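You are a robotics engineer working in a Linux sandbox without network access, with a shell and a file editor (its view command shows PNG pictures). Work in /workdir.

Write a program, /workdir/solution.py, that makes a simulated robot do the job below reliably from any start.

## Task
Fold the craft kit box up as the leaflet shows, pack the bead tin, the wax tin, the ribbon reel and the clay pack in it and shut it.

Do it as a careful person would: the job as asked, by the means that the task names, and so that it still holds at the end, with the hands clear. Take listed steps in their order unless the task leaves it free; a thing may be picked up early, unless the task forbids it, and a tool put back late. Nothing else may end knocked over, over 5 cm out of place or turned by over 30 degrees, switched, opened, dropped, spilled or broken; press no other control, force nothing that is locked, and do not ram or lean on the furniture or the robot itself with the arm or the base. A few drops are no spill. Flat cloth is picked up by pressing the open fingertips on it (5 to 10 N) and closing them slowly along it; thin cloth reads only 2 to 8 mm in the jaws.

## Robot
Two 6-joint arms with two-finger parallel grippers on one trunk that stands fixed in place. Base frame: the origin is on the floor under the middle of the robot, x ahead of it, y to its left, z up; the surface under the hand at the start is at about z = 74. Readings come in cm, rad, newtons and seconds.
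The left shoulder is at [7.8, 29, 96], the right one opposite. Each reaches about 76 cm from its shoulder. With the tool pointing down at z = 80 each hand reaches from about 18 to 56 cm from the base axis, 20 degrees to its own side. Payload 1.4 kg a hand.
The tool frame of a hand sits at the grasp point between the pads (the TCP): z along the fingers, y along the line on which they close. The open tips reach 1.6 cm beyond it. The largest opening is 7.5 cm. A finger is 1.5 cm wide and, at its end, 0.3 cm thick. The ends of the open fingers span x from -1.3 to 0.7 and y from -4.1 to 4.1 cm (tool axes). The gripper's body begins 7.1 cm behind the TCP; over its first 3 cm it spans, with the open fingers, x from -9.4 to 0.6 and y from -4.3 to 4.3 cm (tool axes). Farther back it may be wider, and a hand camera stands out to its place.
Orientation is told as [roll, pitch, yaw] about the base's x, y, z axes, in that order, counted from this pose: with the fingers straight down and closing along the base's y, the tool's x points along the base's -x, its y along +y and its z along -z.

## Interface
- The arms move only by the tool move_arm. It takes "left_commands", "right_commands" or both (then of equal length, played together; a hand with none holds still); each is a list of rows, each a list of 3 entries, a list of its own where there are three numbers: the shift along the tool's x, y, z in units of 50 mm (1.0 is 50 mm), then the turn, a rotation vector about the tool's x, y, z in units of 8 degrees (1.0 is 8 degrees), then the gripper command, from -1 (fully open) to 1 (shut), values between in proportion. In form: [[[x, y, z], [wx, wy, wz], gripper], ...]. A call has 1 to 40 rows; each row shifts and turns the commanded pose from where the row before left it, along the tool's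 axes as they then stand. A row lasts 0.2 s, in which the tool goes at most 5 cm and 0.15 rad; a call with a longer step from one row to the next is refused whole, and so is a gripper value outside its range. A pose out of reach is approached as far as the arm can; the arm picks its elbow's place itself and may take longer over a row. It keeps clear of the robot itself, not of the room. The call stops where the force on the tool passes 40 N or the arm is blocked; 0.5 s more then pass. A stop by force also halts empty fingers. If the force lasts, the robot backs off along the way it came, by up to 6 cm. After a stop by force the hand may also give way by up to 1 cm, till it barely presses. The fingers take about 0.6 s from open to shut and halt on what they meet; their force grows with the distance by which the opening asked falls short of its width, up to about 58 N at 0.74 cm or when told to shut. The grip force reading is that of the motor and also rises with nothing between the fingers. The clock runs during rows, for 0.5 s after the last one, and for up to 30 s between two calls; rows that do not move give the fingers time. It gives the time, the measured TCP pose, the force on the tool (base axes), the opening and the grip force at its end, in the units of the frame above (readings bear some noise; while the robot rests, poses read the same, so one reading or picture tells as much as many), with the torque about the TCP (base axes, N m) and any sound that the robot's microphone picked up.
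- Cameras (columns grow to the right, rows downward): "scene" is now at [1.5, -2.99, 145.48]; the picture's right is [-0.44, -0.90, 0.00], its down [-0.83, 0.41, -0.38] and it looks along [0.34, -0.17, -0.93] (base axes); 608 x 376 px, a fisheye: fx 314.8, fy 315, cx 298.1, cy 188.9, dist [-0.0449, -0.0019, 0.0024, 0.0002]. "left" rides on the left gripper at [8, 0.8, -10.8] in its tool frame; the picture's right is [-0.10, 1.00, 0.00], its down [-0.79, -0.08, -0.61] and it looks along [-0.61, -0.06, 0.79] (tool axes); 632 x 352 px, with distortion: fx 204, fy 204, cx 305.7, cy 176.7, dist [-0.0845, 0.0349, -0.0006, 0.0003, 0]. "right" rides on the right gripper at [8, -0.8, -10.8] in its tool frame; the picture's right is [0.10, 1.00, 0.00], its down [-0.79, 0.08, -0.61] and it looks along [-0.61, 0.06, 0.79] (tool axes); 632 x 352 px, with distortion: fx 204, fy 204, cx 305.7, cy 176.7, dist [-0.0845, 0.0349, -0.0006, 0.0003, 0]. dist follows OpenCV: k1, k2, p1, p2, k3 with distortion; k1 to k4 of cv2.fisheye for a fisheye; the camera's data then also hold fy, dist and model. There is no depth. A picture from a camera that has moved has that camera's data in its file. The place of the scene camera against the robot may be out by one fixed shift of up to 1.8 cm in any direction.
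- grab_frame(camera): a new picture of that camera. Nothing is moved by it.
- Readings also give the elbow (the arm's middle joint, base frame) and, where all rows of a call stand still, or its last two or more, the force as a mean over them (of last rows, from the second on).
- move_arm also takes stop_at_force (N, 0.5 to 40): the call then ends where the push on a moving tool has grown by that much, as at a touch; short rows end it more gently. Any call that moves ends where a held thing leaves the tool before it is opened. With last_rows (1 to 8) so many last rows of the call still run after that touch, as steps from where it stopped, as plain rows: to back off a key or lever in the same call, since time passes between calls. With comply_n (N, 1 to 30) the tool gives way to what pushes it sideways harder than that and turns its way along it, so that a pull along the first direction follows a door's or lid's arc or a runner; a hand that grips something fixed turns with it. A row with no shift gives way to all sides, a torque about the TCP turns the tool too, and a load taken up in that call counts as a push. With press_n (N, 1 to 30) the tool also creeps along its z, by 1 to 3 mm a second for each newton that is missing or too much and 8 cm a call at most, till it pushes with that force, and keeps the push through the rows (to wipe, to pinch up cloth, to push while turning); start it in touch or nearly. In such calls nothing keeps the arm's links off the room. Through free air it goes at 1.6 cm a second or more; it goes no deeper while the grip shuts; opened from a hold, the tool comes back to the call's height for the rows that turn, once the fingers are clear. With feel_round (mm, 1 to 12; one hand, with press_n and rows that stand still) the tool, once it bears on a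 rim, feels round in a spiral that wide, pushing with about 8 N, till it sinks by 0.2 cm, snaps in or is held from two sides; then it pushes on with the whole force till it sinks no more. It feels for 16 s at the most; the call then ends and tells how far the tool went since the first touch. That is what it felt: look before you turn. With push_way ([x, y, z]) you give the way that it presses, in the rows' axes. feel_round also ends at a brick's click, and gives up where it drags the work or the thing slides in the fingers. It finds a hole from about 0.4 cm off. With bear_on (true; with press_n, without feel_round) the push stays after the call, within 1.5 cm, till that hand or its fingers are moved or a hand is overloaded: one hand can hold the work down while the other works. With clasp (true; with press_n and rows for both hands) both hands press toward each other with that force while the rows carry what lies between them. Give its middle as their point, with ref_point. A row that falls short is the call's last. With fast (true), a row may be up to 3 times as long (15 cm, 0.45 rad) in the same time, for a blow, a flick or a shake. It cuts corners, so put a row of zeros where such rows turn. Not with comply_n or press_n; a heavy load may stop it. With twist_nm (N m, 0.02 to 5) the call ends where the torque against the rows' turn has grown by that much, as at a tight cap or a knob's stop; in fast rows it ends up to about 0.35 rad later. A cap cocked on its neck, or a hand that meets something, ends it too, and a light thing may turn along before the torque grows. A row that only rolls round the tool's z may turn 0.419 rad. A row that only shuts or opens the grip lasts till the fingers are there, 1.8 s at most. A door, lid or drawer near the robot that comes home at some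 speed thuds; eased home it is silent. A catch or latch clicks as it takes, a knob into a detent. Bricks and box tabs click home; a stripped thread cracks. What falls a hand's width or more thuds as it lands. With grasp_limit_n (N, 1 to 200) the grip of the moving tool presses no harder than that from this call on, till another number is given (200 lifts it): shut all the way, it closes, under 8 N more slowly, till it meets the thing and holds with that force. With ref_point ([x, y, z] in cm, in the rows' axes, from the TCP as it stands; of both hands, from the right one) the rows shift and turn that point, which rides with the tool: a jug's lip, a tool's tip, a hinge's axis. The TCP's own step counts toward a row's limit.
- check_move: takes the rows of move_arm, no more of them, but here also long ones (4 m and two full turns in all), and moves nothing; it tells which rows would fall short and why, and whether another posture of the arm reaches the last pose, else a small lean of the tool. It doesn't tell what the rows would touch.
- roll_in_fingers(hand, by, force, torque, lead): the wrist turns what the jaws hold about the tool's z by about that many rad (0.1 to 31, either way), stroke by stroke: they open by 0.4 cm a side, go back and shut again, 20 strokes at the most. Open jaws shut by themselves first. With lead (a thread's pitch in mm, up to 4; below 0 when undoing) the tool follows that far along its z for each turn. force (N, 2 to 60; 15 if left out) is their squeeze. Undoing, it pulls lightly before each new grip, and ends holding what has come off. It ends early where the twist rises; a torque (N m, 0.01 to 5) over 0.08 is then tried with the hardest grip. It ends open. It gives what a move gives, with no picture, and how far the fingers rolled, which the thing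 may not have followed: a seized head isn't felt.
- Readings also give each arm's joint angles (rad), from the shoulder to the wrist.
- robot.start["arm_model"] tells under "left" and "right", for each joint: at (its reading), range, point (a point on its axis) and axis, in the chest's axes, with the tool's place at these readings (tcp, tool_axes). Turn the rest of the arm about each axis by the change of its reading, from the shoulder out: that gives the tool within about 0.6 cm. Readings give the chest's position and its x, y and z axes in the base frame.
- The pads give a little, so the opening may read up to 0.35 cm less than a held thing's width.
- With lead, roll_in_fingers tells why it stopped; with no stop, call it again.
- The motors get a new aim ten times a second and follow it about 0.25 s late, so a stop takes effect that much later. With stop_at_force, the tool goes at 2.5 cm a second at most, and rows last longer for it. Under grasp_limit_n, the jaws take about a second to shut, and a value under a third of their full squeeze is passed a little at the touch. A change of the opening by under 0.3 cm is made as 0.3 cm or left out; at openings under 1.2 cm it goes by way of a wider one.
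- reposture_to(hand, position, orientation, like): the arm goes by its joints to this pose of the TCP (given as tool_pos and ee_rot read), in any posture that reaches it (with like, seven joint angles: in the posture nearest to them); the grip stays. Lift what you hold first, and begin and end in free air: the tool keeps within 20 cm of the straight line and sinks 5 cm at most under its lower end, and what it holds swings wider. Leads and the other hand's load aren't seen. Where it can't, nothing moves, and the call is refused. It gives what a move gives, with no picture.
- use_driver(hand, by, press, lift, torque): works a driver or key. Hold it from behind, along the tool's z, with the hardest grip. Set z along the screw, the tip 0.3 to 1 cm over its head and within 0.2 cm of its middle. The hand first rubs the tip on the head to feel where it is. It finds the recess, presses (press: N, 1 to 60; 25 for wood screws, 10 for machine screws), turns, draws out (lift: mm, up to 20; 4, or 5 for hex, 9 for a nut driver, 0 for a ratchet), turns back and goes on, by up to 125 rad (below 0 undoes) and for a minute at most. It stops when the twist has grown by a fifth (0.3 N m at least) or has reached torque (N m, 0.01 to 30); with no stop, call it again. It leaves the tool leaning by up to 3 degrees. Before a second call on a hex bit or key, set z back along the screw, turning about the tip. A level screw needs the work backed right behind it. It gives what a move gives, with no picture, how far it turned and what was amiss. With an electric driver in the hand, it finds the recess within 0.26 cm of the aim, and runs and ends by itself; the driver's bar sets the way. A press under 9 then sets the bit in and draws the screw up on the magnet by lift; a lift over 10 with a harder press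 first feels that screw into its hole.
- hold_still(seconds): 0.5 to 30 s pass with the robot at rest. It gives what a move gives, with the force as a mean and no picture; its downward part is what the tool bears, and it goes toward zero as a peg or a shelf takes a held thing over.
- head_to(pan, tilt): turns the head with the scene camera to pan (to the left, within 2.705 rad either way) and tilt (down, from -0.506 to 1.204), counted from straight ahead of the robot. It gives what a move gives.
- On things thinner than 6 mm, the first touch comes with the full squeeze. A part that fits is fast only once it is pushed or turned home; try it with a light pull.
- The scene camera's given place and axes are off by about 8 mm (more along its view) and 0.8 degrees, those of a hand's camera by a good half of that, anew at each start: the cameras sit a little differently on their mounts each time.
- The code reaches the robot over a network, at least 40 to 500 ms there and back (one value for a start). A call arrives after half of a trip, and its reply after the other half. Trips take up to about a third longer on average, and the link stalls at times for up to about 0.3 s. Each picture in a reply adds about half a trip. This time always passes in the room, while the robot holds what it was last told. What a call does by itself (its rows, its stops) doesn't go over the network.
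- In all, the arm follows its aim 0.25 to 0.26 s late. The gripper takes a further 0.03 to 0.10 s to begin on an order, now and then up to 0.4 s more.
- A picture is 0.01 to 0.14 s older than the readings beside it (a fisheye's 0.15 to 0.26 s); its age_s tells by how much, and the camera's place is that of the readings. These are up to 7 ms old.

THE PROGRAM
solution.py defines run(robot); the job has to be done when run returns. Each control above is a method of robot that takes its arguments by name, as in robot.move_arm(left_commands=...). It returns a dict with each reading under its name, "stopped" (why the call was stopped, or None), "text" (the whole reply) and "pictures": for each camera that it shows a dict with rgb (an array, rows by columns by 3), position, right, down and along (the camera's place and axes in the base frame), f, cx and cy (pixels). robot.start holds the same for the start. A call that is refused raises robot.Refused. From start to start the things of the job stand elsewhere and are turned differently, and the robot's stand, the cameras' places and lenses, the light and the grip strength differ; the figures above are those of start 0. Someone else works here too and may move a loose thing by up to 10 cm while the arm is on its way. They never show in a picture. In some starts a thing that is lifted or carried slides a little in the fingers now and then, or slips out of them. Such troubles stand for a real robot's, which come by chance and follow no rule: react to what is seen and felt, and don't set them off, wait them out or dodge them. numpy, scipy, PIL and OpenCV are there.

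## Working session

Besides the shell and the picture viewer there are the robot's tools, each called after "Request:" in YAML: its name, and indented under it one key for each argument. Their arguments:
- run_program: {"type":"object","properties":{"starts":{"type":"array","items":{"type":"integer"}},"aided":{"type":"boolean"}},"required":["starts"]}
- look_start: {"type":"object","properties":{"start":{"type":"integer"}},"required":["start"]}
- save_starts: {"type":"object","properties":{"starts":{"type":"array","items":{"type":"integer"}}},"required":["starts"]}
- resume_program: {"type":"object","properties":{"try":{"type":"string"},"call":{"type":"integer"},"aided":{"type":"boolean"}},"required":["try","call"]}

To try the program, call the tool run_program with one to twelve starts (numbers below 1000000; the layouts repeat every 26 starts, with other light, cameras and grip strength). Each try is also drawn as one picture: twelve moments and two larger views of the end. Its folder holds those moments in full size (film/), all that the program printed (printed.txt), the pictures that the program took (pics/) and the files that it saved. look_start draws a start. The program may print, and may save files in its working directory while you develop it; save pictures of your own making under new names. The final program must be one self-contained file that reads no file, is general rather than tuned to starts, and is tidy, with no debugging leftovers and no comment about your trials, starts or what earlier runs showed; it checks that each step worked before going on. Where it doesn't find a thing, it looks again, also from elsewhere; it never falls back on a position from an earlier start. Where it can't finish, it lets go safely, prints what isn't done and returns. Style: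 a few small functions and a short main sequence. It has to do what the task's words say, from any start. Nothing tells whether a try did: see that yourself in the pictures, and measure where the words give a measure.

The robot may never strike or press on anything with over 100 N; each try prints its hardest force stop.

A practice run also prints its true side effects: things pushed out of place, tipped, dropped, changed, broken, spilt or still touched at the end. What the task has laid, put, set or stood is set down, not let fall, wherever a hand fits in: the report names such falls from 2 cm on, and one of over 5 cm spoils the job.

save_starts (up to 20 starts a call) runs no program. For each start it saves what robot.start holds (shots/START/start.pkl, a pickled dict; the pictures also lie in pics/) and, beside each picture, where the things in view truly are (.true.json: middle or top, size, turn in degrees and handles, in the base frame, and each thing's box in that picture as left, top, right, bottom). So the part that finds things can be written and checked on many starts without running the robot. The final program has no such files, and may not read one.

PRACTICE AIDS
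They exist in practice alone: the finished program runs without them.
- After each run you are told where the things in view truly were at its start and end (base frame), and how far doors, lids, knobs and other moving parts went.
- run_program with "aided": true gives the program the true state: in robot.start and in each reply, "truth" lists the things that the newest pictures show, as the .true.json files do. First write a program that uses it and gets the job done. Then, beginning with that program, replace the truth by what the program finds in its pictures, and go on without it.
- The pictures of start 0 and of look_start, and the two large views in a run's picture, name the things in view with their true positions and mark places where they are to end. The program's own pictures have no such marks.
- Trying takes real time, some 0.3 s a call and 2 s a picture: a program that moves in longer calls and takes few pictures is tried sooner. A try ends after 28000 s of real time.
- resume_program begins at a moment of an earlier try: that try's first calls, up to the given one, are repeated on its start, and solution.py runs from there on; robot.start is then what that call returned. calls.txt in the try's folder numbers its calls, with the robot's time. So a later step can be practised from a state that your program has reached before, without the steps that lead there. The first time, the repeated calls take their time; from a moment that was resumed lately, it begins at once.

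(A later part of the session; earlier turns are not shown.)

```bash
cd /workdir; cmp solution.py dev/final_077.py && echo "final in place"; sed -n 1,174p dev/p5_3front.py
```

```text
final in place


# ---------------------------------------------------------------- the front: wall, top and inner wall

TILT = 18
CHAIN = 'front', 'top', 'inner'
# The box's tilt, the three creases, where the finger bears on the inner wall, the share of the hand's lean, its opening, its push and lift.
RAISE = [(18, -3, 5, 4, 17.7, 1, 0, 1.5, 1), (18, 12, 5, 4, 17.7, 1, 0, 1.5, 1.2), (18, 28, 5, 4, 17.7, 1, 0, 1.5, 1),
         (14, 44, 5, 4, 17.7, 1, 0, 1.5, 0.5), (9, 58, 5, 4, 17.7, 1, 0, 1.5, 0), (0, 75, 8, 5, 16.2, 1, 0, 2, 0)]
ROLL = [(0, 91, 10, 8, 16.4, 1, 0, 3, 0), (0, 91, 30, 8, 16.4, 1, 3, 4, 0), (0, 91, 50, 8, 16.4, 1, 6, 4, 0), (0, 91, 70, 8, 16.4, 1, 6.5, 4, 0),
        (0, 91, 88, 8, 16.4, 0.8, 6, 4, 0), (0, 91, 92, 28, 16.4, 0.5, 4.4, 5, 0), (0, 91, 92, 50, 16.3, 0.3, 3.4, 5, 0)]
# The creases as they may come to rest.
SPRUNG = [dict(zip(CHAIN, angles)) for angles in ((0, 0, 0), (25, 5, 5), (50, 10, 3), (52, 45, 2), (18, 50, 30), (52, 57, 36), (90, 80, 100))]


class Roller:
    """Jaws across the front: one finger lifts the three panels by their edge and rolls them over the ears.

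    If they have escaped it before, it bears farther from their edge; if they are curled, the other finger lifts the front wall."""

    def __init__(self, box, flip, v, slant, lean):
        self.box, self.flip, self.v, self.slant, self.lean = box, flip, v, slant, lean
        self.now = np.array([box.angles[panel] for panel in CHAIN])
        self.curled = self.now[1:].sum() > 68
        self.escaped = self.now[0] > 40 and not self.curled

    def hand(self, lean):
        return turn(1, -lean) @ turn(0, self.slant) @ turn(2, 90 * self.flip)

    def bearing(self, tilt, front, top, inner, r, share, width, push, lift):
        angles = np.maximum((front, top, inner), self.now - 4)
        shape = self.box.folded(tilt, **dict(zip(CHAIN, angles)))
        off = vec(-0.6, -0.8 * self.flip, -0.5) if r > 17 else finger(width, -self.flip)
        r -= 0.5 * (r < 17 and self.escaped and inner < 20)
        return shape.way(shape.on('inner', -r, self.v, -CARD / 2), self.hand(share * self.lean + tilt), width,
                         shape.frame('inner')[0] @ vec(lift, 0, push), off)

    def propping(self, front, r, lean, width, push):
        shape = self.box.folded(front=front)
        return shape.way(shape.on('front', -r, self.v, -CARD / 2), self.hand(lean), width, (push, 0, 0), finger(width, self.flip))

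    def raising(self):
        """The box's tilts and the hand's ways while the front comes up."""
        front = self.now[0]
        if self.curled:
            steps = (-0.3, 0), (0.3, 2), (0.7, 3), (1, 4)
            tilts, ways = [0] * 4, [self.propping(max(front + (91 - front) * t, 10), 11.3, 48, OPEN, push) for t, push in steps]
        else:
            rows = RAISE if front < 25 else [(0, a, 0, 0, *RAISE[4][4:]) for a in np.linspace(front, max(front, 62), 3)] + RAISE[5:]
            tilts, ways = [row[0] for row in rows], [self.bearing(*row) for row in rows]
        back, under = (2.5, 0) if self.curled else (4.2, 2)
        lead = [ways[0]._replace(at=ways[0].at + self.box.R @ vec(-u, 0, z), force=np.zeros(3)) for u, z in ((back, 6), (back, -under), (0.5, -under))]
        return tilts, lead + ways

    def rolling(self):
        ways = [self.bearing(*row) for row in ROLL]
        return [self.propping(91, 11.3, 45, 5.2, 4), self.propping(91, 10.2, 26, 4.7, 4)] + ways[-2:] if self.curled else ways

    def astride(self, lean, width, z=1.8, push=0):
        return self.box.way(vec(-7.8 + width / 2, self.v, z), self.hand(lean), width, (0, 0, -push))


def rollers(box):
    options = []
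    for flip, v, slant, lean in product((1, -1), (0, -3, 3), range(-30, 41, 10), (30, 20)):
        roller = Roller(box, flip, v, slant, lean)
        ways = roller.raising()[1] + roller.rolling() + [roller.astride(-4, 1)]
        options.append((abs(v) + (30 - lean) / 2 + abs(slant - 15 * flip) / 5, ways, (flip, v, slant, lean)))
    return Moves(options)


def raise_front(job, holder, worker, roller):
    """One hand tips the box's front up, so that the other gets under the edge, and then holds the box down."""
    grip, (tilts, ways) = holder.way._replace(force=np.zeros(3)), roller.raising()
    held = [carried(grip, roller.box, roller.box.folded(tilt)) for tilt in tilts]
    holder.go(grip, held[0])
    worker.go(*ways[:3])
    job.rig.play({holder: held, worker: ways[3:]}, step=0.7)
    holder.go(grip._replace(force=-18 * Z))
    job.sight.expect(guesses=[dict(front=88 if roller.curled else 70, top=roller.now[1] + 6), {}], place=0.7, front=8, top=5, inner=5)
    job.look(worker, holder)
    if job.box.angles['front'] < 40:
        raise Halted('the front has not come up')
    roller.box = roller.box.moved(job.box.x, job.box.y, job.box.yaw)


@contextmanager
def held_by(holder):
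    """A panel that springs out of the jaws stops both hands; the holder then presses down again, and the work goes on."""
    try:
        yield
    except Slipped:
        holder.go(holder.way)


def roll_over(holder, arm, roller):
    extra = np.zeros(3)
    for way in roller.rolling():
        with held_by(holder):
            arm.go(way._replace(force=way.force + 0.7 * extra), grasp_limit_n=20)
            arm.insist()
            extra = arm.way.force - way.force


def lock(holder, arm, roller):
    """Squeezes the double wall and rocks it, till the tabs ride over the floor into their slots."""
    for _ in range(3):
        with held_by(holder):
            arm.go(roller.astride(6, min(arm.way.width, 3.4), 1.2), roller.astride(6, 2.2, 1.2), still=2, grasp_limit_n=200)
            break
    if arm.width() > 3:
        raise Halted('the inner wall has not come down')
    for lean in (12, 15, 18):
        arm.go(roller.astride(6, 1.8)._replace(width=0), still=2, grasp_limit_n=200)
        arm.go(roller.astride(lean, 1.5)._replace(width=0), step=0.5)
        arm.go(roller.astride(-4, 1.1, push=4)._replace(width=0), step=0.5)
        if arm.width() < 1.05:
            break


def right_side_wall(job, s, arm):
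    """Pinches a side upright, where the crease's friction then keeps it, so that its ears stand level."""
    plan = wall_grips(job.box.moved(), [s], (-3, 0, 3), (-4,)).best([arm], [job.box], job.room)
    if plan.cost < 100:
        job.take(plan)
        job.let_go(arm)


def roll_front(job):
    if job.box.angles['front'] < 25:
        fold_ears(job)
    shape = job.box.moved()
    passed = [shape.folded(front=91, top=top, inner=8) for top in (10, 30, 50, 70)]
    hold, roll = job.arrange(rollers(shape), helper=wall_grips(shape, SIDES, (2, 3, 4, 5), (0,), 18, [(0, [TILT])], passed))
    right_side_wall(job, -hold.notes[0], roll.arm)
    job.take(hold)
    job.approach(roll, alone=False)
    roller, job.overfolds['top'] = Roller(job.box, *roll.notes), 0
    try:
        raise_front(job, hold.arm, roll.arm, roller)
        roll_over(hold.arm, roll.arm, roller)
        lock(hold.arm, roll.arm, roller)
    finally:
        job.sight.expect(guesses=SPRUNG, place=1, front=8, top=10, inner=10)
    job.let_go(roll.arm)
    job.let_go(hold.arm)


def presses(u):
    """Shut fingers press down at the height of the walls."""
    return Moves([(abs(v) / 2 + abs(pitch) / 4 + abs(askew) / 8,
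                   [Box(0, 0, 0).way(vec(u, v, z), pose(pitch, yaw=flip, heading=askew), 0, (0, 0, -push))
                    for z, push in ((10, 0), (6.5, 0), (5.1, 18), (6, 0), (10, 0))], None)
                  for v, pitch, flip, askew in product((0, -4, 4), (-15, 0, 15), (0, 180), range(-45, 46, 15))])


def press(job, plan, **expected):
    ways = job.approach(plan)
    job.sight.expect(place=0.4, **expected)
    plan.arm.go(*ways[:3], still=3)
    plan.arm.go(*ways[3:], step=2)


def seat_tabs(job):
    """Presses on the top of the double wall, so that the tabs click home."""
    job.overfolds['top'] += 1
    press(job, *job.arrange(presses(-7.1)), guesses=SPRUNG[-2:], front=3, top=5, inner=5)


def fold_front(job):
    """If the press brings no clicks, the tabs stand beside their slots, and the inner wall is rolled again."""
    up = lambda: job.box.angles['front'] > 80
    job.complete('the front wall is not locked', lambda: up() and job.rig.clicks > 1,
                 lambda: seat_tabs(job) if up() and not job.overfolds['top'] else roll_front(job), 16)
```

```bash
cd /workdir; for s in 130 132 147 145; do echo == $s; grep -i -E "click" runs/075_start$s/calls.txt | head -3; ls runs/075_start$s | tr '\n' ' '; cat runs/075_start$s/printed.txt | head -5; done
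```

```text
== 130
calls.txt film film.png pics printed.txt solution.py == 132
calls.txt film film.png pics printed.txt solution.py == 147
calls.txt film film.png pics printed.txt solution.py == 145
calls.txt film film.png pics printed.txt solution.py 
```

Request:
run_program:
  starts: [170,176,171,162,157,159,177,160,161,164,166,169]

```text
start 170: the program ran to its end; ended at 1304 s after 613 calls; force stops 0; side effects: none; picture: runs/077_start170/film.png
truly, at the start (base frame, cm): craft kit box middle [34.9, 7.7, 74.1], turned -21.0 degrees; bead tin middle [60.6, 5.2, 75.3], turned -122.0 degrees; craft kit box inside top [34.9, 7.8, 74.3], turned -21.0 degrees; wax tin middle [55.5, -2.9, 75.3], turned -122.0 degrees; ribbon reel middle [68.7, 0.1, 75.3], turned -122.0 degrees; clay pack middle [63.6, -8.0, 75.3], turned -122.0 degrees; craft kit box back wall middle [38.4, 17.1, 74.1], turned to -0.0 degrees (shut 90.0, open 0.0); craft kit box lid middle [41.8, 26.0, 74.1], turned to 0.0 degrees (shut 90.0, open 0.0); craft kit box left back ear middle [28.1, 20.9, 74.1], turned to 0.0 degrees (shut 90.0, open 0.0); craft kit box left lid wing middle [32.5, 29.9, 74.1], turned to 0.0 degrees (shut 90.0, open 0.0); craft kit box inner wall middle [29.4, -6.8, 74.1], turned to -0.0 degrees (shut 90.0, open 0.0); craft kit box wall top middle [30.3, -4.3, 74.1], turned to -0.0 degrees (shut 90.0, open 0.0); craft kit box right back ear middle [48.8, 13.1, 74.1], turned to 0.0 degrees (shut 90.0, open 0.0); craft kit box right lid wing middle [51.3, 22.8, 74.1], turned to 0.0 degrees (shut 90.0, open 0.0); craft kit box front wall middle [31.3, -1.8, 74.1], turned to -0.0 degrees (shut 90.0, open 0.0); craft kit box lid flap middle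 [45.0, 34.5, 74.1], turned to 0.0 degrees (shut 90.0, open 0.0)
truly, at the end (base frame, cm): craft kit box inside top [35.9, 13.6, 74.3], turned -15.0 degrees; craft kit box back wall middle [37.9, 21.0, 76.6], turned to 87.5 degrees (shut 90.0, open 0.0); craft kit box left side middle [27.5, 15.8, 76.6], turned to 89.7 degrees (shut 90.0, open 0.0); craft kit box lid middle [36.0, 14.2, 78.7], turned to 94.6 degrees (shut 90.0, open 0.0); craft kit box wall top middle [33.9, 6.4, 79.0], turned to 88.8 degrees (shut 90.0, open 0.0); craft kit box lid flap middle [34.1, 7.2, 76.5], turned to 85.1 degrees (shut 90.0, open 0.0); craft kit box inner wall middle [34.0, 6.8, 76.6], turned to 90.4 degrees (shut 90.0, open 0.0); craft kit box front wall middle [33.8, 6.1, 76.6], turned to 89.4 degrees (shut 90.0, open 0.0); craft kit box right side middle [44.2, 11.2, 76.6], turned to 89.7 degrees (shut 90.0, open 0.0); box folding leaflet middle [15.2, 59.5, 87.3], turned -42.0 degrees
truly, parts that move: craft kit box back wall turns from 90 (shut) to 0 (open) degrees: -0 at the start, -1 to 90.5 on the way, 87.5 at the end; craft kit box lid turns from 90 (shut) to 0 (open) degrees: 0 at the start, -1.9 to 95 on the way, 94.6 at the end; craft kit box left back ear turns from 90 (shut) to 0 (open) degrees: 0 at the start, -11 to 171.3 on the way, 90.1 at the end; craft kit box left lid wing turns from 90 (shut) to 0 (open) degrees: 0 at the start, 0 to 160.2 on the way, 95.1 at the end; craft kit box inner wall turns from 90 (shut) to 0 (open) degrees: -0 at the start, -0 to 104.1 on the way, 90.4 at the end; craft kit box wall top turns from 90 (shut) to 0 (open) degrees: -0 at the start, -0 to 94.5 on the way, 88.8 at the end; craft kit box right back ear turns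 from 90 (shut) to 0 (open) degrees: 0 at the start, -18.2 to 160.2 on the way, 90 at the end; craft kit box right lid wing turns from 90 (shut) to 0 (open) degrees: 0 at the start, 0 to 163.9 on the way, 97.2 at the end

start 176: the program ran to its end; ended at 1944 s after 783 calls; force stops 1, the hardest at 40 N; side effects: none; picture: runs/077_start176/film.png
truly, at the start (base frame, cm): craft kit box middle [39.7, 16.0, 74.1], turned -31.0 degrees; bead tin middle [58.8, -4.1, 75.3], turned -17.0 degrees; craft kit box inside top [39.7, 16.2, 74.3], turned -31.0 degrees; wax tin middle [68.0, -6.9, 75.3], turned -17.0 degrees; ribbon reel middle [61.6, 5.1, 75.3], turned -17.0 degrees; clay pack middle [70.8, 2.2, 75.3], turned -17.0 degrees; craft kit box left side middle [30.1, 21.7, 74.1], turned to 0.0 degrees (shut 90.0, open 0.0); craft kit box left back ear middle [35.3, 30.3, 74.1], turned to 0.0 degrees (shut 90.0, open 0.0); craft kit box left front ear middle [24.9, 12.9, 74.1], turned to -0.0 degrees (shut 90.0, open 0.0); craft kit box back wall middle [44.8, 24.7, 74.1], turned to -0.0 degrees (shut 90.0, open 0.0); craft kit box inner wall middle [31.7, 2.7, 74.1], turned to 0.0 degrees (shut 90.0, open 0.0); craft kit box front wall middle [34.5, 7.4, 74.1], turned to -0.0 degrees (shut 90.0, open 0.0); craft kit box wall top middle [33.1, 5.0, 74.1], turned to -0.0 degrees (shut 90.0, open 0.0); craft kit box right front ear middle [43.9, 1.6, 74.1], turned to -0.0 degrees (shut 90.0, open 0.0); craft kit box left lid wing middle [41.3, 38.3, 74.1], turned to 0.0 degrees (shut 90.0, open 0.0); craft kit box right side middle [49.2, 10.3, 74.1], turned to 0.0 degrees (shut 90.0, open 0.0)
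truly, at the end (base frame, cm): craft kit box middle [40.9, 15.5, 74.1], turned 162.0 degrees; craft kit box right lid wing middle [33.0, 17.7, 77.0], turned to 90.1 degrees (shut 90.0, open 0.0); craft kit box right side middle [32.7, 18.3, 76.6], turned to 89.7 degrees (shut 90.0, open 0.0); craft kit box wall top middle [43.3, 22.5, 79.0], turned to 81.1 degrees (shut 90.0, open 0.0); craft kit box lid middle [40.7, 14.9, 78.8], turned to 93.4 degrees (shut 90.0, open 0.0); craft kit box lid flap middle [43.0, 21.7, 76.8], turned to 86.4 degrees (shut 90.0, open 0.0); craft kit box inner wall middle [43.1, 22.2, 76.7], turned to 97.9 degrees (shut 90.0, open 0.0); craft kit box front wall middle [43.4, 22.8, 76.6], turned to 89.5 degrees (shut 90.0, open 0.0); craft kit box right back ear middle [33.0, 10.4, 76.6], turned to 89.5 degrees (shut 90.0, open 0.0); craft kit box back wall middle [38.5, 8.2, 76.6], turned to 87.5 degrees (shut 90.0, open 0.0); craft kit box left side middle [49.2, 12.8, 76.6], turned to 89.8 degrees (shut 90.0, open 0.0); box folding leaflet middle [19.3, 57.7, 87.3], turned -59.0 degrees
truly, parts that move: craft kit box left side turns from 90 (shut) to 0 (open) degrees: 0 at the start, 0 to 143.6 on the way, 89.8 at the end; craft kit box left back ear turns from 90 (shut) to 0 (open) degrees: 0 at the start, -18.1 to 170.4 on the way, 90.1 at the end; craft kit box left front ear turns from 90 (shut) to 0 (open) degrees: -0 at the start, -18.1 to 170.5 on the way, 89.9 at the end; craft kit box back wall turns from 90 (shut) to 0 (open) degrees: -0 at the start, -0.9 to 90.5 on the way, 87.5 at the end; craft kit box inner wall turns from 90 (shut) to 0 (open) degrees: 0 at the start, -0.5 to 113.5 on the way, 97.9 at the end; craft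 kit box front wall turns from 90 (shut) to 0 (open) degrees: -0 at the start, -0.1 to 90.8 on the way, 89.5 at the end; craft kit box wall top turns from 90 (shut) to 0 (open) degrees: -0 at the start, -0 to 150.1 on the way, 81.1 at the end; craft kit box right front ear turns from 90 (shut) to 0 (open) degrees: -0 at the start, -25 to 163.4 on the way, 89.6 at the end

start 171: the program ran to its end; ended at 1315 s after 587 calls; force stops 0; side effects: none; picture: runs/077_start171/film.png
truly, at the start (base frame, cm): craft kit box middle [39.3, 17.2, 74.1], turned -61.0 degrees; bead tin middle [55.4, -5.6, 75.3], turned -44.0 degrees; craft kit box inside top [39.4, 17.2, 74.3], turned -61.0 degrees; wax tin middle [62.3, -12.4, 75.3], turned -44.0 degrees; ribbon reel middle [62.1, 1.2, 75.3], turned -44.0 degrees; clay pack middle [69.0, -5.5, 75.3], turned -44.0 degrees; craft kit box left side middle [34.0, 26.9, 74.1], turned to 0.0 degrees (shut 90.0, open 0.0); craft kit box front wall middle [30.4, 12.3, 74.1], turned to -0.0 degrees (shut 90.0, open 0.0); craft kit box left front ear middle [25.0, 22.0, 74.1], turned to -0.0 degrees (shut 90.0, open 0.0); craft kit box wall top middle [28.0, 11.0, 74.1], turned to -0.0 degrees (shut 90.0, open 0.0); craft kit box inner wall middle [25.6, 9.8, 74.1], turned to 0.0 degrees (shut 90.0, open 0.0); craft kit box back wall middle [48.1, 22.0, 74.1], turned to -0.0 degrees (shut 90.0, open 0.0); craft kit box left back ear middle [42.8, 31.7, 74.1], turned to 0.0 degrees (shut 90.0, open 0.0); craft kit box right front ear middle [35.6, 2.6, 74.1], turned to -0.0 degrees (shut 90.0, open 0.0); craft kit box right side middle [44.6, 7.4, 74.1], turned to 0.0 degrees (shut 90.0, open 0.0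); craft kit box right back ear middle [53.3, 12.3, 74.1], turned to 0.0 degrees (shut 90.0, open 0.0)
truly, at the end (base frame, cm): craft kit box inside top [34.1, 8.0, 74.3], turned -18.0 degrees; craft kit box back wall middle [36.4, 15.2, 76.6], turned to 87.5 degrees (shut 90.0, open 0.0); craft kit box left lid wing middle [26.5, 10.8, 76.9], turned to 93.2 degrees (shut 90.0, open 0.0); craft kit box lid middle [34.2, 8.5, 78.8], turned to 93.9 degrees (shut 90.0, open 0.0); craft kit box left side middle [25.8, 10.5, 76.6], turned to 90.7 degrees (shut 90.0, open 0.0); craft kit box wall top middle [31.7, 0.8, 79.0], turned to 87.9 degrees (shut 90.0, open 0.0); craft kit box right side middle [42.2, 5.1, 76.6], turned to 90.5 degrees (shut 90.0, open 0.0); craft kit box lid flap middle [32.0, 1.6, 76.6], turned to 85.8 degrees (shut 90.0, open 0.0); craft kit box front wall middle [31.6, 0.5, 76.6], turned to 89.4 degrees (shut 90.0, open 0.0); box folding leaflet middle [19.4, 58.3, 87.3], turned -41.0 degrees
truly, parts that move: craft kit box left side turns from 90 (shut) to 0 (open) degrees: 0 at the start, 0 to 142 on the way, 90.7 at the end; craft kit box front wall turns from 90 (shut) to 0 (open) degrees: -0 at the start, -0.1 to 90.6 on the way, 89.4 at the end; craft kit box left front ear turns from 90 (shut) to 0 (open) degrees: -0 at the start, -12.4 to 157.7 on the way, 89.6 at the end; craft kit box wall top turns from 90 (shut) to 0 (open) degrees: -0 at the start, -0.1 to 97.6 on the way, 87.9 at the end; craft kit box inner wall turns from 90 (shut) to 0 (open) degrees: 0 at the start, 0 to 105.1 on the way, 91.2 at the end; craft kit box back wall turns from 90 (shut) to 0 (open) degrees: -0 at the start, -0.7 to 90.5 on the way, 87.5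 at the end; craft kit box left back ear turns from 90 (shut) to 0 (open) degrees: 0 at the start, -12.4 to 166.8 on the way, 89.6 at the end; craft kit box right front ear turns from 90 (shut) to 0 (open) degrees: -0 at the start, -20.2 to 161 on the way, 89.6 at the end

start 162: the program ran to its end; ended at 1669 s after 706 calls; force stops 2, the hardest at 40 N; side effects: none; picture: runs/077_start162/film.png
truly, at the start (base frame, cm): craft kit box middle [33.9, 18.7, 74.1], turned -37.0 degrees; bead tin middle [55.2, 1.4, 75.3], turned -63.0 degrees; craft kit box inside top [34.0, 18.8, 74.3], turned -37.0 degrees; wax tin middle [59.6, -7.1, 75.3], turned -63.0 degrees; ribbon reel middle [63.7, 5.8, 75.3], turned -63.0 degrees; clay pack middle [68.1, -2.7, 75.3], turned -63.0 degrees; craft kit box back wall middle [40.0, 26.7, 74.1], turned to -0.0 degrees (shut 90.0, open 0.0); craft kit box right side middle [42.7, 11.9, 74.1], turned to 0.0 degrees (shut 90.0, open 0.0); craft kit box front wall middle [27.8, 10.6, 74.1], turned to -0.0 degrees (shut 90.0, open 0.0); craft kit box left side middle [25.1, 25.4, 74.1], turned to 0.0 degrees (shut 90.0, open 0.0); craft kit box wall top middle [26.1, 8.5, 74.1], turned to -0.0 degrees (shut 90.0, open 0.0); craft kit box right back ear middle [48.8, 19.9, 74.1], turned to 0.0 degrees (shut 90.0, open 0.0); craft kit box right front ear middle [36.5, 3.8, 74.1], turned to -0.0 degrees (shut 90.0, open 0.0); craft kit box left back ear middle [31.2, 33.3, 74.1], turned to 0.0 degrees (shut 90.0, open 0.0); craft kit box left front ear middle [18.9, 17.2, 74.1], turned to -0.0 degrees (shut 90.0, open 0.0); craft kit box inner wall middle [24.5, 6.3, 74.1], turned to -0.0 degrees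 (shut 90.0, open 0.0)
truly, at the end (base frame, cm): craft kit box inside top [37.0, 19.3, 74.3], turned -9.0 degrees; craft kit box left lid wing middle [29.0, 20.9, 77.0], turned to 90.2 degrees (shut 90.0, open 0.0); craft kit box lid middle [37.1, 19.9, 78.8], turned to 93.4 degrees (shut 90.0, open 0.0); craft kit box left side middle [28.4, 20.5, 76.6], turned to 89.7 degrees (shut 90.0, open 0.0); craft kit box back wall middle [38.2, 26.8, 76.6], turned to 87.4 degrees (shut 90.0, open 0.0); craft kit box wall top middle [35.9, 11.9, 79.0], turned to 87.7 degrees (shut 90.0, open 0.0); craft kit box lid flap middle [36.0, 12.7, 76.8], turned to 86.3 degrees (shut 90.0, open 0.0); craft kit box inner wall middle [35.9, 12.3, 76.6], turned to 91.4 degrees (shut 90.0, open 0.0); craft kit box front wall middle [35.8, 11.6, 76.6], turned to 89.4 degrees (shut 90.0, open 0.0); craft kit box right side middle [45.6, 17.8, 76.6], turned to 89.7 degrees (shut 90.0, open 0.0); box folding leaflet middle [13.7, 65.1, 87.3], turned -50.0 degrees
truly, parts that move: craft kit box back wall turns from 90 (shut) to 0 (open) degrees: -0 at the start, -1.1 to 90.5 on the way, 87.4 at the end; craft kit box right side turns from 90 (shut) to 0 (open) degrees: 0 at the start, 0 to 143.3 on the way, 89.7 at the end; craft kit box front wall turns from 90 (shut) to 0 (open) degrees: -0 at the start, -0 to 91 on the way, 89.4 at the end; craft kit box left side turns from 90 (shut) to 0 (open) degrees: 0 at the start, 0 to 143.3 on the way, 89.7 at the end; craft kit box wall top turns from 90 (shut) to 0 (open) degrees: -0 at the start, -0 to 95.9 on the way, 87.7 at the end; craft kit box right back ear turns from 90 (shut) to 0 (open) degrees: 0 at the start, -17.9 to 162.7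 on the way, 90 at the end; craft kit box right front ear turns from 90 (shut) to 0 (open) degrees: -0 at the start, -17.9 to 167.7 on the way, 89.6 at the end; craft kit box left back ear turns from 90 (shut) to 0 (open) degrees: 0 at the start, -18.4 to 172 on the way, 90.1 at the end

start 157: the program ran to its end; ended at 1132 s after 534 calls; force stops 0; side effects: none; picture: runs/077_start157/film.png
truly, at the start (base frame, cm): craft kit box middle [33.3, 11.1, 74.1], turned -47.0 degrees; bead tin middle [58.0, -7.2, 75.3], turned 36.0 degrees; craft kit box inside top [33.4, 11.2, 74.3], turned -47.0 degrees; wax tin middle [65.7, -1.6, 75.3], turned 36.0 degrees; ribbon reel middle [52.3, 0.5, 75.3], turned 36.0 degrees; clay pack middle [60.0, 6.2, 75.3], turned 36.0 degrees; craft kit box right front ear middle [33.3, -4.0, 74.1], turned to -0.0 degrees (shut 90.0, open 0.0); craft kit box left side middle [25.7, 19.2, 74.1], turned to 0.0 degrees (shut 90.0, open 0.0); craft kit box back wall middle [40.6, 18.0, 74.1], turned to -0.0 degrees (shut 90.0, open 0.0); craft kit box front wall middle [25.9, 4.2, 74.1], turned to -0.0 degrees (shut 90.0, open 0.0); craft kit box left back ear middle [33.1, 26.0, 74.1], turned to 0.0 degrees (shut 90.0, open 0.0); craft kit box left front ear middle [18.2, 12.2, 74.1], turned to -0.0 degrees (shut 90.0, open 0.0); craft kit box inner wall middle [21.9, 0.5, 74.1], turned to -0.0 degrees (shut 90.0, open 0.0); craft kit box wall top middle [23.9, 2.4, 74.1], turned to -0.0 degrees (shut 90.0, open 0.0); craft kit box right side middle [40.8, 3.0, 74.1], turned to 0.0 degrees (shut 90.0, open 0.0); craft kit box right back ear middle [48.1, 9.8, 74.1], turned to 0.0 degrees (shut 90.0,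 open 0.0)
truly, at the end (base frame, cm): craft kit box middle [36.6, 13.2, 74.1], turned 165.0 degrees; craft kit box wall top middle [38.5, 20.3, 79.0], turned to 88.2 degrees (shut 90.0, open 0.0); craft kit box right lid wing middle [28.7, 14.9, 77.0], turned to 95.2 degrees (shut 90.0, open 0.0); craft kit box right side middle [28.2, 15.5, 76.6], turned to 89.7 degrees (shut 90.0, open 0.0); craft kit box front wall middle [38.5, 20.7, 76.6], turned to 89.4 degrees (shut 90.0, open 0.0); craft kit box lid flap middle [38.2, 19.5, 76.8], turned to 86.3 degrees (shut 90.0, open 0.0); craft kit box inner wall middle [38.4, 20.0, 76.6], turned to 91.0 degrees (shut 90.0, open 0.0); craft kit box lid middle [36.4, 12.5, 78.8], turned to 93.4 degrees (shut 90.0, open 0.0); craft kit box right back ear middle [28.9, 7.7, 76.6], turned to 89.4 degrees (shut 90.0, open 0.0); craft kit box back wall middle [34.6, 5.7, 76.6], turned to 87.4 degrees (shut 90.0, open 0.0); craft kit box left side middle [44.9, 11.0, 76.6], turned to 89.7 degrees (shut 90.0, open 0.0); box folding leaflet middle [19.6, 59.0, 87.3], turned -47.0 degrees
truly, parts that move: craft kit box right front ear turns from 90 (shut) to 0 (open) degrees: -0 at the start, -26.5 to 163.9 on the way, 89.6 at the end; craft kit box left side turns from 90 (shut) to 0 (open) degrees: 0 at the start, 0 to 144.3 on the way, 89.7 at the end; craft kit box back wall turns from 90 (shut) to 0 (open) degrees: -0 at the start, -0.3 to 90.5 on the way, 87.4 at the end; craft kit box front wall turns from 90 (shut) to 0 (open) degrees: -0 at the start, -0 to 90.8 on the way, 89.4 at the end; craft kit box left back ear turns from 90 (shut) to 0 (open) degrees: 0 at the start, -16.7 to 170.5 on the way, 88.1 at the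 end; craft kit box left front ear turns from 90 (shut) to 0 (open) degrees: -0 at the start, -16.4 to 170 on the way, 89.6 at the end; craft kit box inner wall turns from 90 (shut) to 0 (open) degrees: -0 at the start, -0 to 103.8 on the way, 91 at the end; craft kit box wall top turns from 90 (shut) to 0 (open) degrees: -0 at the start, -0 to 93.5 on the way, 88.2 at the end

start 159: the program ran to its end; ended at 1114 s after 527 calls; force stops 1, the hardest at 40 N; side effects: none; picture: runs/077_start159/film.png
truly, at the start (base frame, cm): craft kit box middle [29.7, 14.2, 74.1], turned -42.0 degrees; bead tin middle [65.9, -14.6, 75.3], turned 92.0 degrees; craft kit box inside top [29.8, 14.3, 74.3], turned -42.0 degrees; wax tin middle [65.6, -5.1, 75.3], turned 92.0 degrees; ribbon reel middle [56.3, -15.0, 75.3], turned 92.0 degrees; clay pack middle [56.0, -5.4, 75.3], turned 92.0 degrees; craft kit box back wall middle [36.4, 21.8, 74.1], turned to -0.0 degrees (shut 90.0, open 0.0); craft kit box right side middle [38.0, 6.9, 74.1], turned to 0.0 degrees (shut 90.0, open 0.0); craft kit box front wall middle [23.0, 6.7, 74.1], turned to -0.0 degrees (shut 90.0, open 0.0); craft kit box left side middle [21.4, 21.6, 74.1], turned to 0.0 degrees (shut 90.0, open 0.0); craft kit box wall top middle [21.2, 4.6, 74.1], turned to -0.0 degrees (shut 90.0, open 0.0); craft kit box right back ear middle [44.6, 14.4, 74.1], turned to 0.0 degrees (shut 90.0, open 0.0); craft kit box right front ear middle [31.1, -0.8, 74.1], turned to -0.0 degrees (shut 90.0, open 0.0); craft kit box left back ear middle [28.1, 29.0, 74.1], turned to 0.0 degrees (shut 90.0, open 0.0); craft kit box left front ear middle [14.6, 13.9, 74.1], turned to -0.0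 degrees (shut 90.0, open 0.0); craft kit box inner wall middle [19.4, 2.6, 74.1], turned to -0.0 degrees (shut 90.0, open 0.0)
truly, at the end (base frame, cm): craft kit box middle [33.6, 1.0, 74.1], turned -17.0 degrees; craft kit box inside top [33.6, 1.2, 74.3], turned -17.0 degrees; craft kit box wall top middle [31.5, -6.1, 79.0], turned to 89.4 degrees (shut 90.0, open 0.0); craft kit box back wall middle [35.8, 8.4, 76.6], turned to 87.5 degrees (shut 90.0, open 0.0); craft kit box front wall middle [31.4, -6.4, 76.6], turned to 89.4 degrees (shut 90.0, open 0.0); craft kit box lid flap middle [31.7, -5.3, 76.5], turned to 85.4 degrees (shut 90.0, open 0.0); craft kit box left lid wing middle [26.0, 3.7, 76.9], turned to 94.0 degrees (shut 90.0, open 0.0); craft kit box left side middle [25.3, 3.5, 76.6], turned to 90.1 degrees (shut 90.0, open 0.0); craft kit box lid middle [33.8, 1.7, 78.7], turned to 94.3 degrees (shut 90.0, open 0.0); box folding leaflet middle [17.7, 59.6, 87.3], turned -42.0 degrees; craft kit box right side middle [41.9, -1.5, 76.6], turned to 89.7 degrees (shut 90.0, open 0.0)
truly, parts that move: craft kit box back wall turns from 90 (shut) to 0 (open) degrees: -0 at the start, -1 to 90.5 on the way, 87.5 at the end; craft kit box right side turns from 90 (shut) to 0 (open) degrees: 0 at the start, 0 to 142.8 on the way, 89.7 at the end; craft kit box front wall turns from 90 (shut) to 0 (open) degrees: -0 at the start, -0.1 to 91 on the way, 89.4 at the end; craft kit box left side turns from 90 (shut) to 0 (open) degrees: 0 at the start, 0 to 140.5 on the way, 90.1 at the end; craft kit box wall top turns from 90 (shut) to 0 (open) degrees: -0 at the start, -0.1 to 92.9 on the way, 89.4 at the end; craft kit box right back ear turns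 from 90 (shut) to 0 (open) degrees: 0 at the start, -15.8 to 165.5 on the way, 89.4 at the end; craft kit box right front ear turns from 90 (shut) to 0 (open) degrees: -0 at the start, -15.8 to 161.2 on the way, 89.6 at the end; craft kit box left back ear turns from 90 (shut) to 0 (open) degrees: 0 at the start, -10.4 to 168.9 on the way, 89.5 at the end

start 177: the program ran to its end; ended at 1492 s after 611 calls; force stops 0; side effects: none; picture: runs/077_start177/film.png
truly, at the start (base frame, cm): craft kit box middle [42.5, 20.7, 74.1], turned -52.0 degrees; bead tin middle [57.6, 2.5, 75.3], turned -137.0 degrees; craft kit box inside top [42.6, 20.8, 74.3], turned -52.0 degrees; wax tin middle [50.5, -4.0, 75.3], turned -137.0 degrees; ribbon reel middle [64.0, -4.6, 75.3], turned -137.0 degrees; clay pack middle [57.0, -11.1, 75.3], turned -137.0 degrees; craft kit box front wall middle [34.6, 14.4, 74.1], turned to -0.0 degrees (shut 90.0, open 0.0); craft kit box wall top middle [32.4, 12.8, 74.1], turned to -0.0 degrees (shut 90.0, open 0.0); craft kit box inner wall middle [30.3, 11.1, 74.1], turned to 0.0 degrees (shut 90.0, open 0.0); craft kit box left front ear middle [27.6, 23.0, 74.1], turned to -0.0 degrees (shut 90.0, open 0.0); craft kit box left side middle [35.7, 29.4, 74.1], turned to 0.0 degrees (shut 90.0, open 0.0); craft kit box right front ear middle [41.3, 5.7, 74.1], turned to -0.0 degrees (shut 90.0, open 0.0); craft kit box right side middle [49.3, 12.0, 74.1], turned to 0.0 degrees (shut 90.0, open 0.0); craft kit box back wall middle [50.4, 26.9, 74.1], turned to -0.0 degrees (shut 90.0, open 0.0); craft kit box left back ear middle [43.6, 35.5, 74.1], turned to 0.0 degrees (shut 90.0, open 0.0); craft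 kit box right back ear middle [57.2, 18.2, 74.1], turned to 0.0 degrees (shut 90.0, open 0.0)
truly, at the end (base frame, cm): craft kit box inside top [33.3, 11.1, 74.3], turned -16.0 degrees; craft kit box lid middle [33.4, 11.6, 78.6], turned to 95.1 degrees (shut 90.0, open 0.0); craft kit box left lid wing middle [25.4, 13.6, 76.8], turned to 88.4 degrees (shut 90.0, open 0.0); craft kit box left side middle [24.9, 13.3, 76.6], turned to 89.7 degrees (shut 90.0, open 0.0); craft kit box wall top middle [31.2, 3.8, 79.0], turned to 89.3 degrees (shut 90.0, open 0.0); craft kit box right side middle [41.6, 8.5, 76.6], turned to 89.7 degrees (shut 90.0, open 0.0); craft kit box lid flap middle [31.5, 4.6, 76.3], turned to 84.6 degrees (shut 90.0, open 0.0); craft kit box front wall middle [31.1, 3.5, 76.6], turned to 89.4 degrees (shut 90.0, open 0.0); box folding leaflet middle [22.7, 60.9, 87.3], turned -47.0 degrees; supplies tray middle [57.3, -4.4, 74.5], turned -138.0 degrees
truly, parts that move: craft kit box front wall turns from 90 (shut) to 0 (open) degrees: -0 at the start, -55.7 to 90.6 on the way, 89.4 at the end; craft kit box wall top turns from 90 (shut) to 0 (open) degrees: -0 at the start, -1.5 to 97.2 on the way, 89.3 at the end; craft kit box inner wall turns from 90 (shut) to 0 (open) degrees: 0 at the start, -1.4 to 117.3 on the way, 89.8 at the end; craft kit box left front ear turns from 90 (shut) to 0 (open) degrees: -0 at the start, -13.3 to 153 on the way, 89.6 at the end; craft kit box left side turns from 90 (shut) to 0 (open) degrees: 0 at the start, 0 to 141.7 on the way, 89.7 at the end; craft kit box right front ear turns from 90 (shut) to 0 (open) degrees: -0 at the start, -16.5 to 119.1 on the way, 89.6 at the end; craft kit box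 right side turns from 90 (shut) to 0 (open) degrees: 0 at the start, 0 to 142.9 on the way, 89.7 at the end; craft kit box back wall turns from 90 (shut) to 0 (open) degrees: -0 at the start, -0.8 to 90.5 on the way, 87.5 at the end

start 160: the program ran to its end; ended at 1344 s after 642 calls; force stops 0; side effects: none; picture: runs/077_start160/film.png
truly, at the start (base frame, cm): craft kit box middle [38.1, 19.3, 74.1], turned -90.0 degrees; bead tin middle [43.5, -5.7, 75.3], turned 161.0 degrees; craft kit box inside top [38.3, 19.3, 74.3], turned -90.0 degrees; wax tin middle [34.5, -2.5, 75.3], turned 161.0 degrees; ribbon reel middle [40.4, -14.7, 75.3], turned 161.0 degrees; clay pack middle [31.3, -11.6, 75.3], turned 161.0 degrees; supplies tray middle [37.4, -8.6, 74.5], turned 161.0 degrees; craft kit box right front ear middle [27.8, 8.3, 74.1], turned to -0.0 degrees (shut 90.0, open 0.0); craft kit box front wall middle [28.1, 19.4, 74.1], turned to -0.0 degrees (shut 90.0, open 0.0); craft kit box wall top middle [25.3, 19.4, 74.1], turned to -0.0 degrees (shut 90.0, open 0.0); craft kit box right side middle [38.1, 8.2, 74.1], turned to 0.0 degrees (shut 90.0, open 0.0); craft kit box inner wall middle [22.6, 19.4, 74.1], turned to 0.0 degrees (shut 90.0, open 0.0); craft kit box left front ear middle [28.0, 30.4, 74.1], turned to -0.0 degrees (shut 90.0, open 0.0); craft kit box right back ear middle [48.1, 8.1, 74.1], turned to 0.0 degrees (shut 90.0, open 0.0); craft kit box left side middle [38.2, 30.3, 74.1], turned to 0.0 degrees (shut 90.0, open 0.0); craft kit box back wall middle [48.2, 19.2, 74.1], turned to -0.0 degrees (shut 90.0, open 0.0)
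truly, at the end (base frame, cm): craft kit box middle [32.1, 20.0, 74.1], turned 178.0 degrees; craft kit box inside top [32.1, 19.9, 74.3], turned 178.0 degrees; craft kit box wall top middle [32.4, 27.4, 79.0], turned to 86.6 degrees (shut 90.0, open 0.0); craft kit box lid middle [32.1, 19.3, 78.6], turned to 95.0 degrees (shut 90.0, open 0.0); craft kit box right front ear middle [26.6, 27.6, 76.6], turned to 89.6 degrees (shut 90.0, open 0.0); craft kit box inner wall middle [32.4, 27.1, 76.6], turned to 93.8 degrees (shut 90.0, open 0.0); craft kit box front wall middle [32.4, 27.7, 76.6], turned to 89.5 degrees (shut 90.0, open 0.0); craft kit box lid flap middle [32.3, 26.6, 76.3], turned to 83.2 degrees (shut 90.0, open 0.0); craft kit box right lid wing middle [24.0, 19.9, 76.8], turned to 94.2 degrees (shut 90.0, open 0.0); craft kit box right side middle [23.4, 20.4, 76.6], turned to 89.7 degrees (shut 90.0, open 0.0); craft kit box left side middle [40.7, 19.7, 76.6], turned to 89.7 degrees (shut 90.0, open 0.0); craft kit box right back ear middle [25.9, 12.9, 76.6], turned to 89.4 degrees (shut 90.0, open 0.0); craft kit box back wall middle [31.8, 12.3, 76.6], turned to 87.6 degrees (shut 90.0, open 0.0); supplies tray middle [37.4, -8.7, 74.5], turned 161.0 degrees
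truly, parts that move: craft kit box right front ear turns from 90 (shut) to 0 (open) degrees: -0 at the start, -24 to 165.2 on the way, 89.6 at the end; craft kit box front wall turns from 90 (shut) to 0 (open) degrees: -0 at the start, -0 to 91.4 on the way, 89.5 at the end; craft kit box wall top turns from 90 (shut) to 0 (open) degrees: -0 at the start, -0 to 96.9 on the way, 86.6 at the end; craft kit box right side turns from 90 (shut) to 0 (open) degrees: 0 at the start, 0 to 145.7 on the way, 89.7 at the end; craft kit box inner wall turns from 90 (shut) to 0 (open) degrees: 0 at the start, 0 to 116.2 on the way, 93.8 at the end; craft kit box left front ear turns from 90 (shut) to 0 (open) degrees: -0 at the start, -18.9 to 165.4 on the way, 89.9 at the end; craft kit box right back ear turns from 90 (shut) to 0 (open) degrees: 0 at the start, -24 to 160.9 on the way, 89.4 at the end; craft kit box left side turns from 90 (shut) to 0 (open) degrees: 0 at the start, 0 to 143.6 on the way, 89.7 at the end

start 161: the program ran to its end; ended at 1445 s after 637 calls; force stops 0; side effects: none; picture: runs/077_start161/film.png
truly, at the start (base frame, cm): craft kit box middle [39.9, 15.9, 74.1], turned -81.0 degrees; bead tin middle [50.1, -24.4, 75.3], turned 68.0 degrees; craft kit box inside top [40.1, 15.9, 74.3], turned -81.0 degrees; wax tin middle [53.8, -15.6, 75.3], turned 68.0 degrees; ribbon reel middle [41.2, -20.8, 75.3], turned 68.0 degrees; clay pack middle [44.9, -11.9, 75.3], turned 68.0 degrees; craft kit box front wall middle [30.0, 14.3, 74.1], turned to -0.0 degrees (shut 90.0, open 0.0); craft kit box wall top middle [27.3, 13.9, 74.1], turned to -0.0 degrees (shut 90.0, open 0.0); craft kit box inner wall middle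 [24.6, 13.4, 74.1], turned to 0.0 degrees (shut 90.0, open 0.0); craft kit box right front ear middle [31.6, 3.4, 74.1], turned to -0.0 degrees (shut 90.0, open 0.0); craft kit box right side middle [41.7, 5.0, 74.1], turned to 0.0 degrees (shut 90.0, open 0.0); craft kit box left front ear middle [28.1, 25.2, 74.1], turned to -0.0 degrees (shut 90.0, open 0.0); craft kit box left side middle [38.2, 26.8, 74.1], turned to 0.0 degrees (shut 90.0, open 0.0); craft kit box back wall middle [49.9, 17.5, 74.1], turned to -0.0 degrees (shut 90.0, open 0.0); craft kit box right back ear middle [51.6, 6.6, 74.1], turned to 0.0 degrees (shut 90.0, open 0.0); craft kit box left back ear middle [48.1, 28.4, 74.1], turned to 0.0 degrees (shut 90.0, open 0.0)
truly, at the end (base frame, cm): craft kit box middle [40.5, 6.9, 74.1], turned 27.0 degrees; craft kit box inside top [40.4, 7.1, 74.3], turned 27.0 degrees; craft kit box back wall middle [36.9, 13.8, 76.6], turned to 87.5 degrees (shut 90.0, open 0.0); craft kit box left back ear middle [31.8, 10.7, 76.6], turned to 89.7 degrees (shut 90.0, open 0.0); craft kit box lid middle [40.1, 7.6, 78.7], turned to 94.3 degrees (shut 90.0, open 0.0); supplies tray middle [47.5, -18.1, 74.5], turned 68.0 degrees; craft kit box left lid wing middle [33.1, 3.6, 76.9], turned to 92.8 degrees (shut 90.0, open 0.0); craft kit box left side middle [32.8, 3.0, 76.6], turned to 89.7 degrees (shut 90.0, open 0.0); craft kit box right side middle [48.2, 10.9, 76.6], turned to 89.7 degrees (shut 90.0, open 0.0); craft kit box wall top middle [43.8, 0.4, 79.0], turned to 85.7 degrees (shut 90.0, open 0.0); craft kit box lid flap middle [43.5, 1.1, 76.5], turned to 85.3 degrees (shut 90.0, open 0.0); craft kit box inner wall middle [43.7, 0.7, 76.6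], turned to 93.5 degrees (shut 90.0, open 0.0); craft kit box front wall middle [44.0, 0.1, 76.6], turned to 89.4 degrees (shut 90.0, open 0.0)
truly, parts that move: craft kit box front wall turns from 90 (shut) to 0 (open) degrees: -0 at the start, -0 to 90.9 on the way, 89.4 at the end; craft kit box wall top turns from 90 (shut) to 0 (open) degrees: -0 at the start, -0.1 to 97.3 on the way, 85.7 at the end; craft kit box inner wall turns from 90 (shut) to 0 (open) degrees: 0 at the start, 0 to 106.5 on the way, 93.5 at the end; craft kit box right front ear turns from 90 (shut) to 0 (open) degrees: -0 at the start, -17.2 to 166 on the way, 89.6 at the end; craft kit box right side turns from 90 (shut) to 0 (open) degrees: 0 at the start, 0 to 143.2 on the way, 89.7 at the end; craft kit box left front ear turns from 90 (shut) to 0 (open) degrees: -0 at the start, -16.4 to 161.1 on the way, 89.6 at the end; craft kit box left side turns from 90 (shut) to 0 (open) degrees: 0 at the start, 0 to 142.8 on the way, 89.7 at the end; craft kit box back wall turns from 90 (shut) to 0 (open) degrees: -0 at the start, -1 to 90.5 on the way, 87.5 at the end

start 164: the program ran to its end; ended at 1219 s after 598 calls; force stops 0; side effects: none; picture: runs/077_start164/film.png
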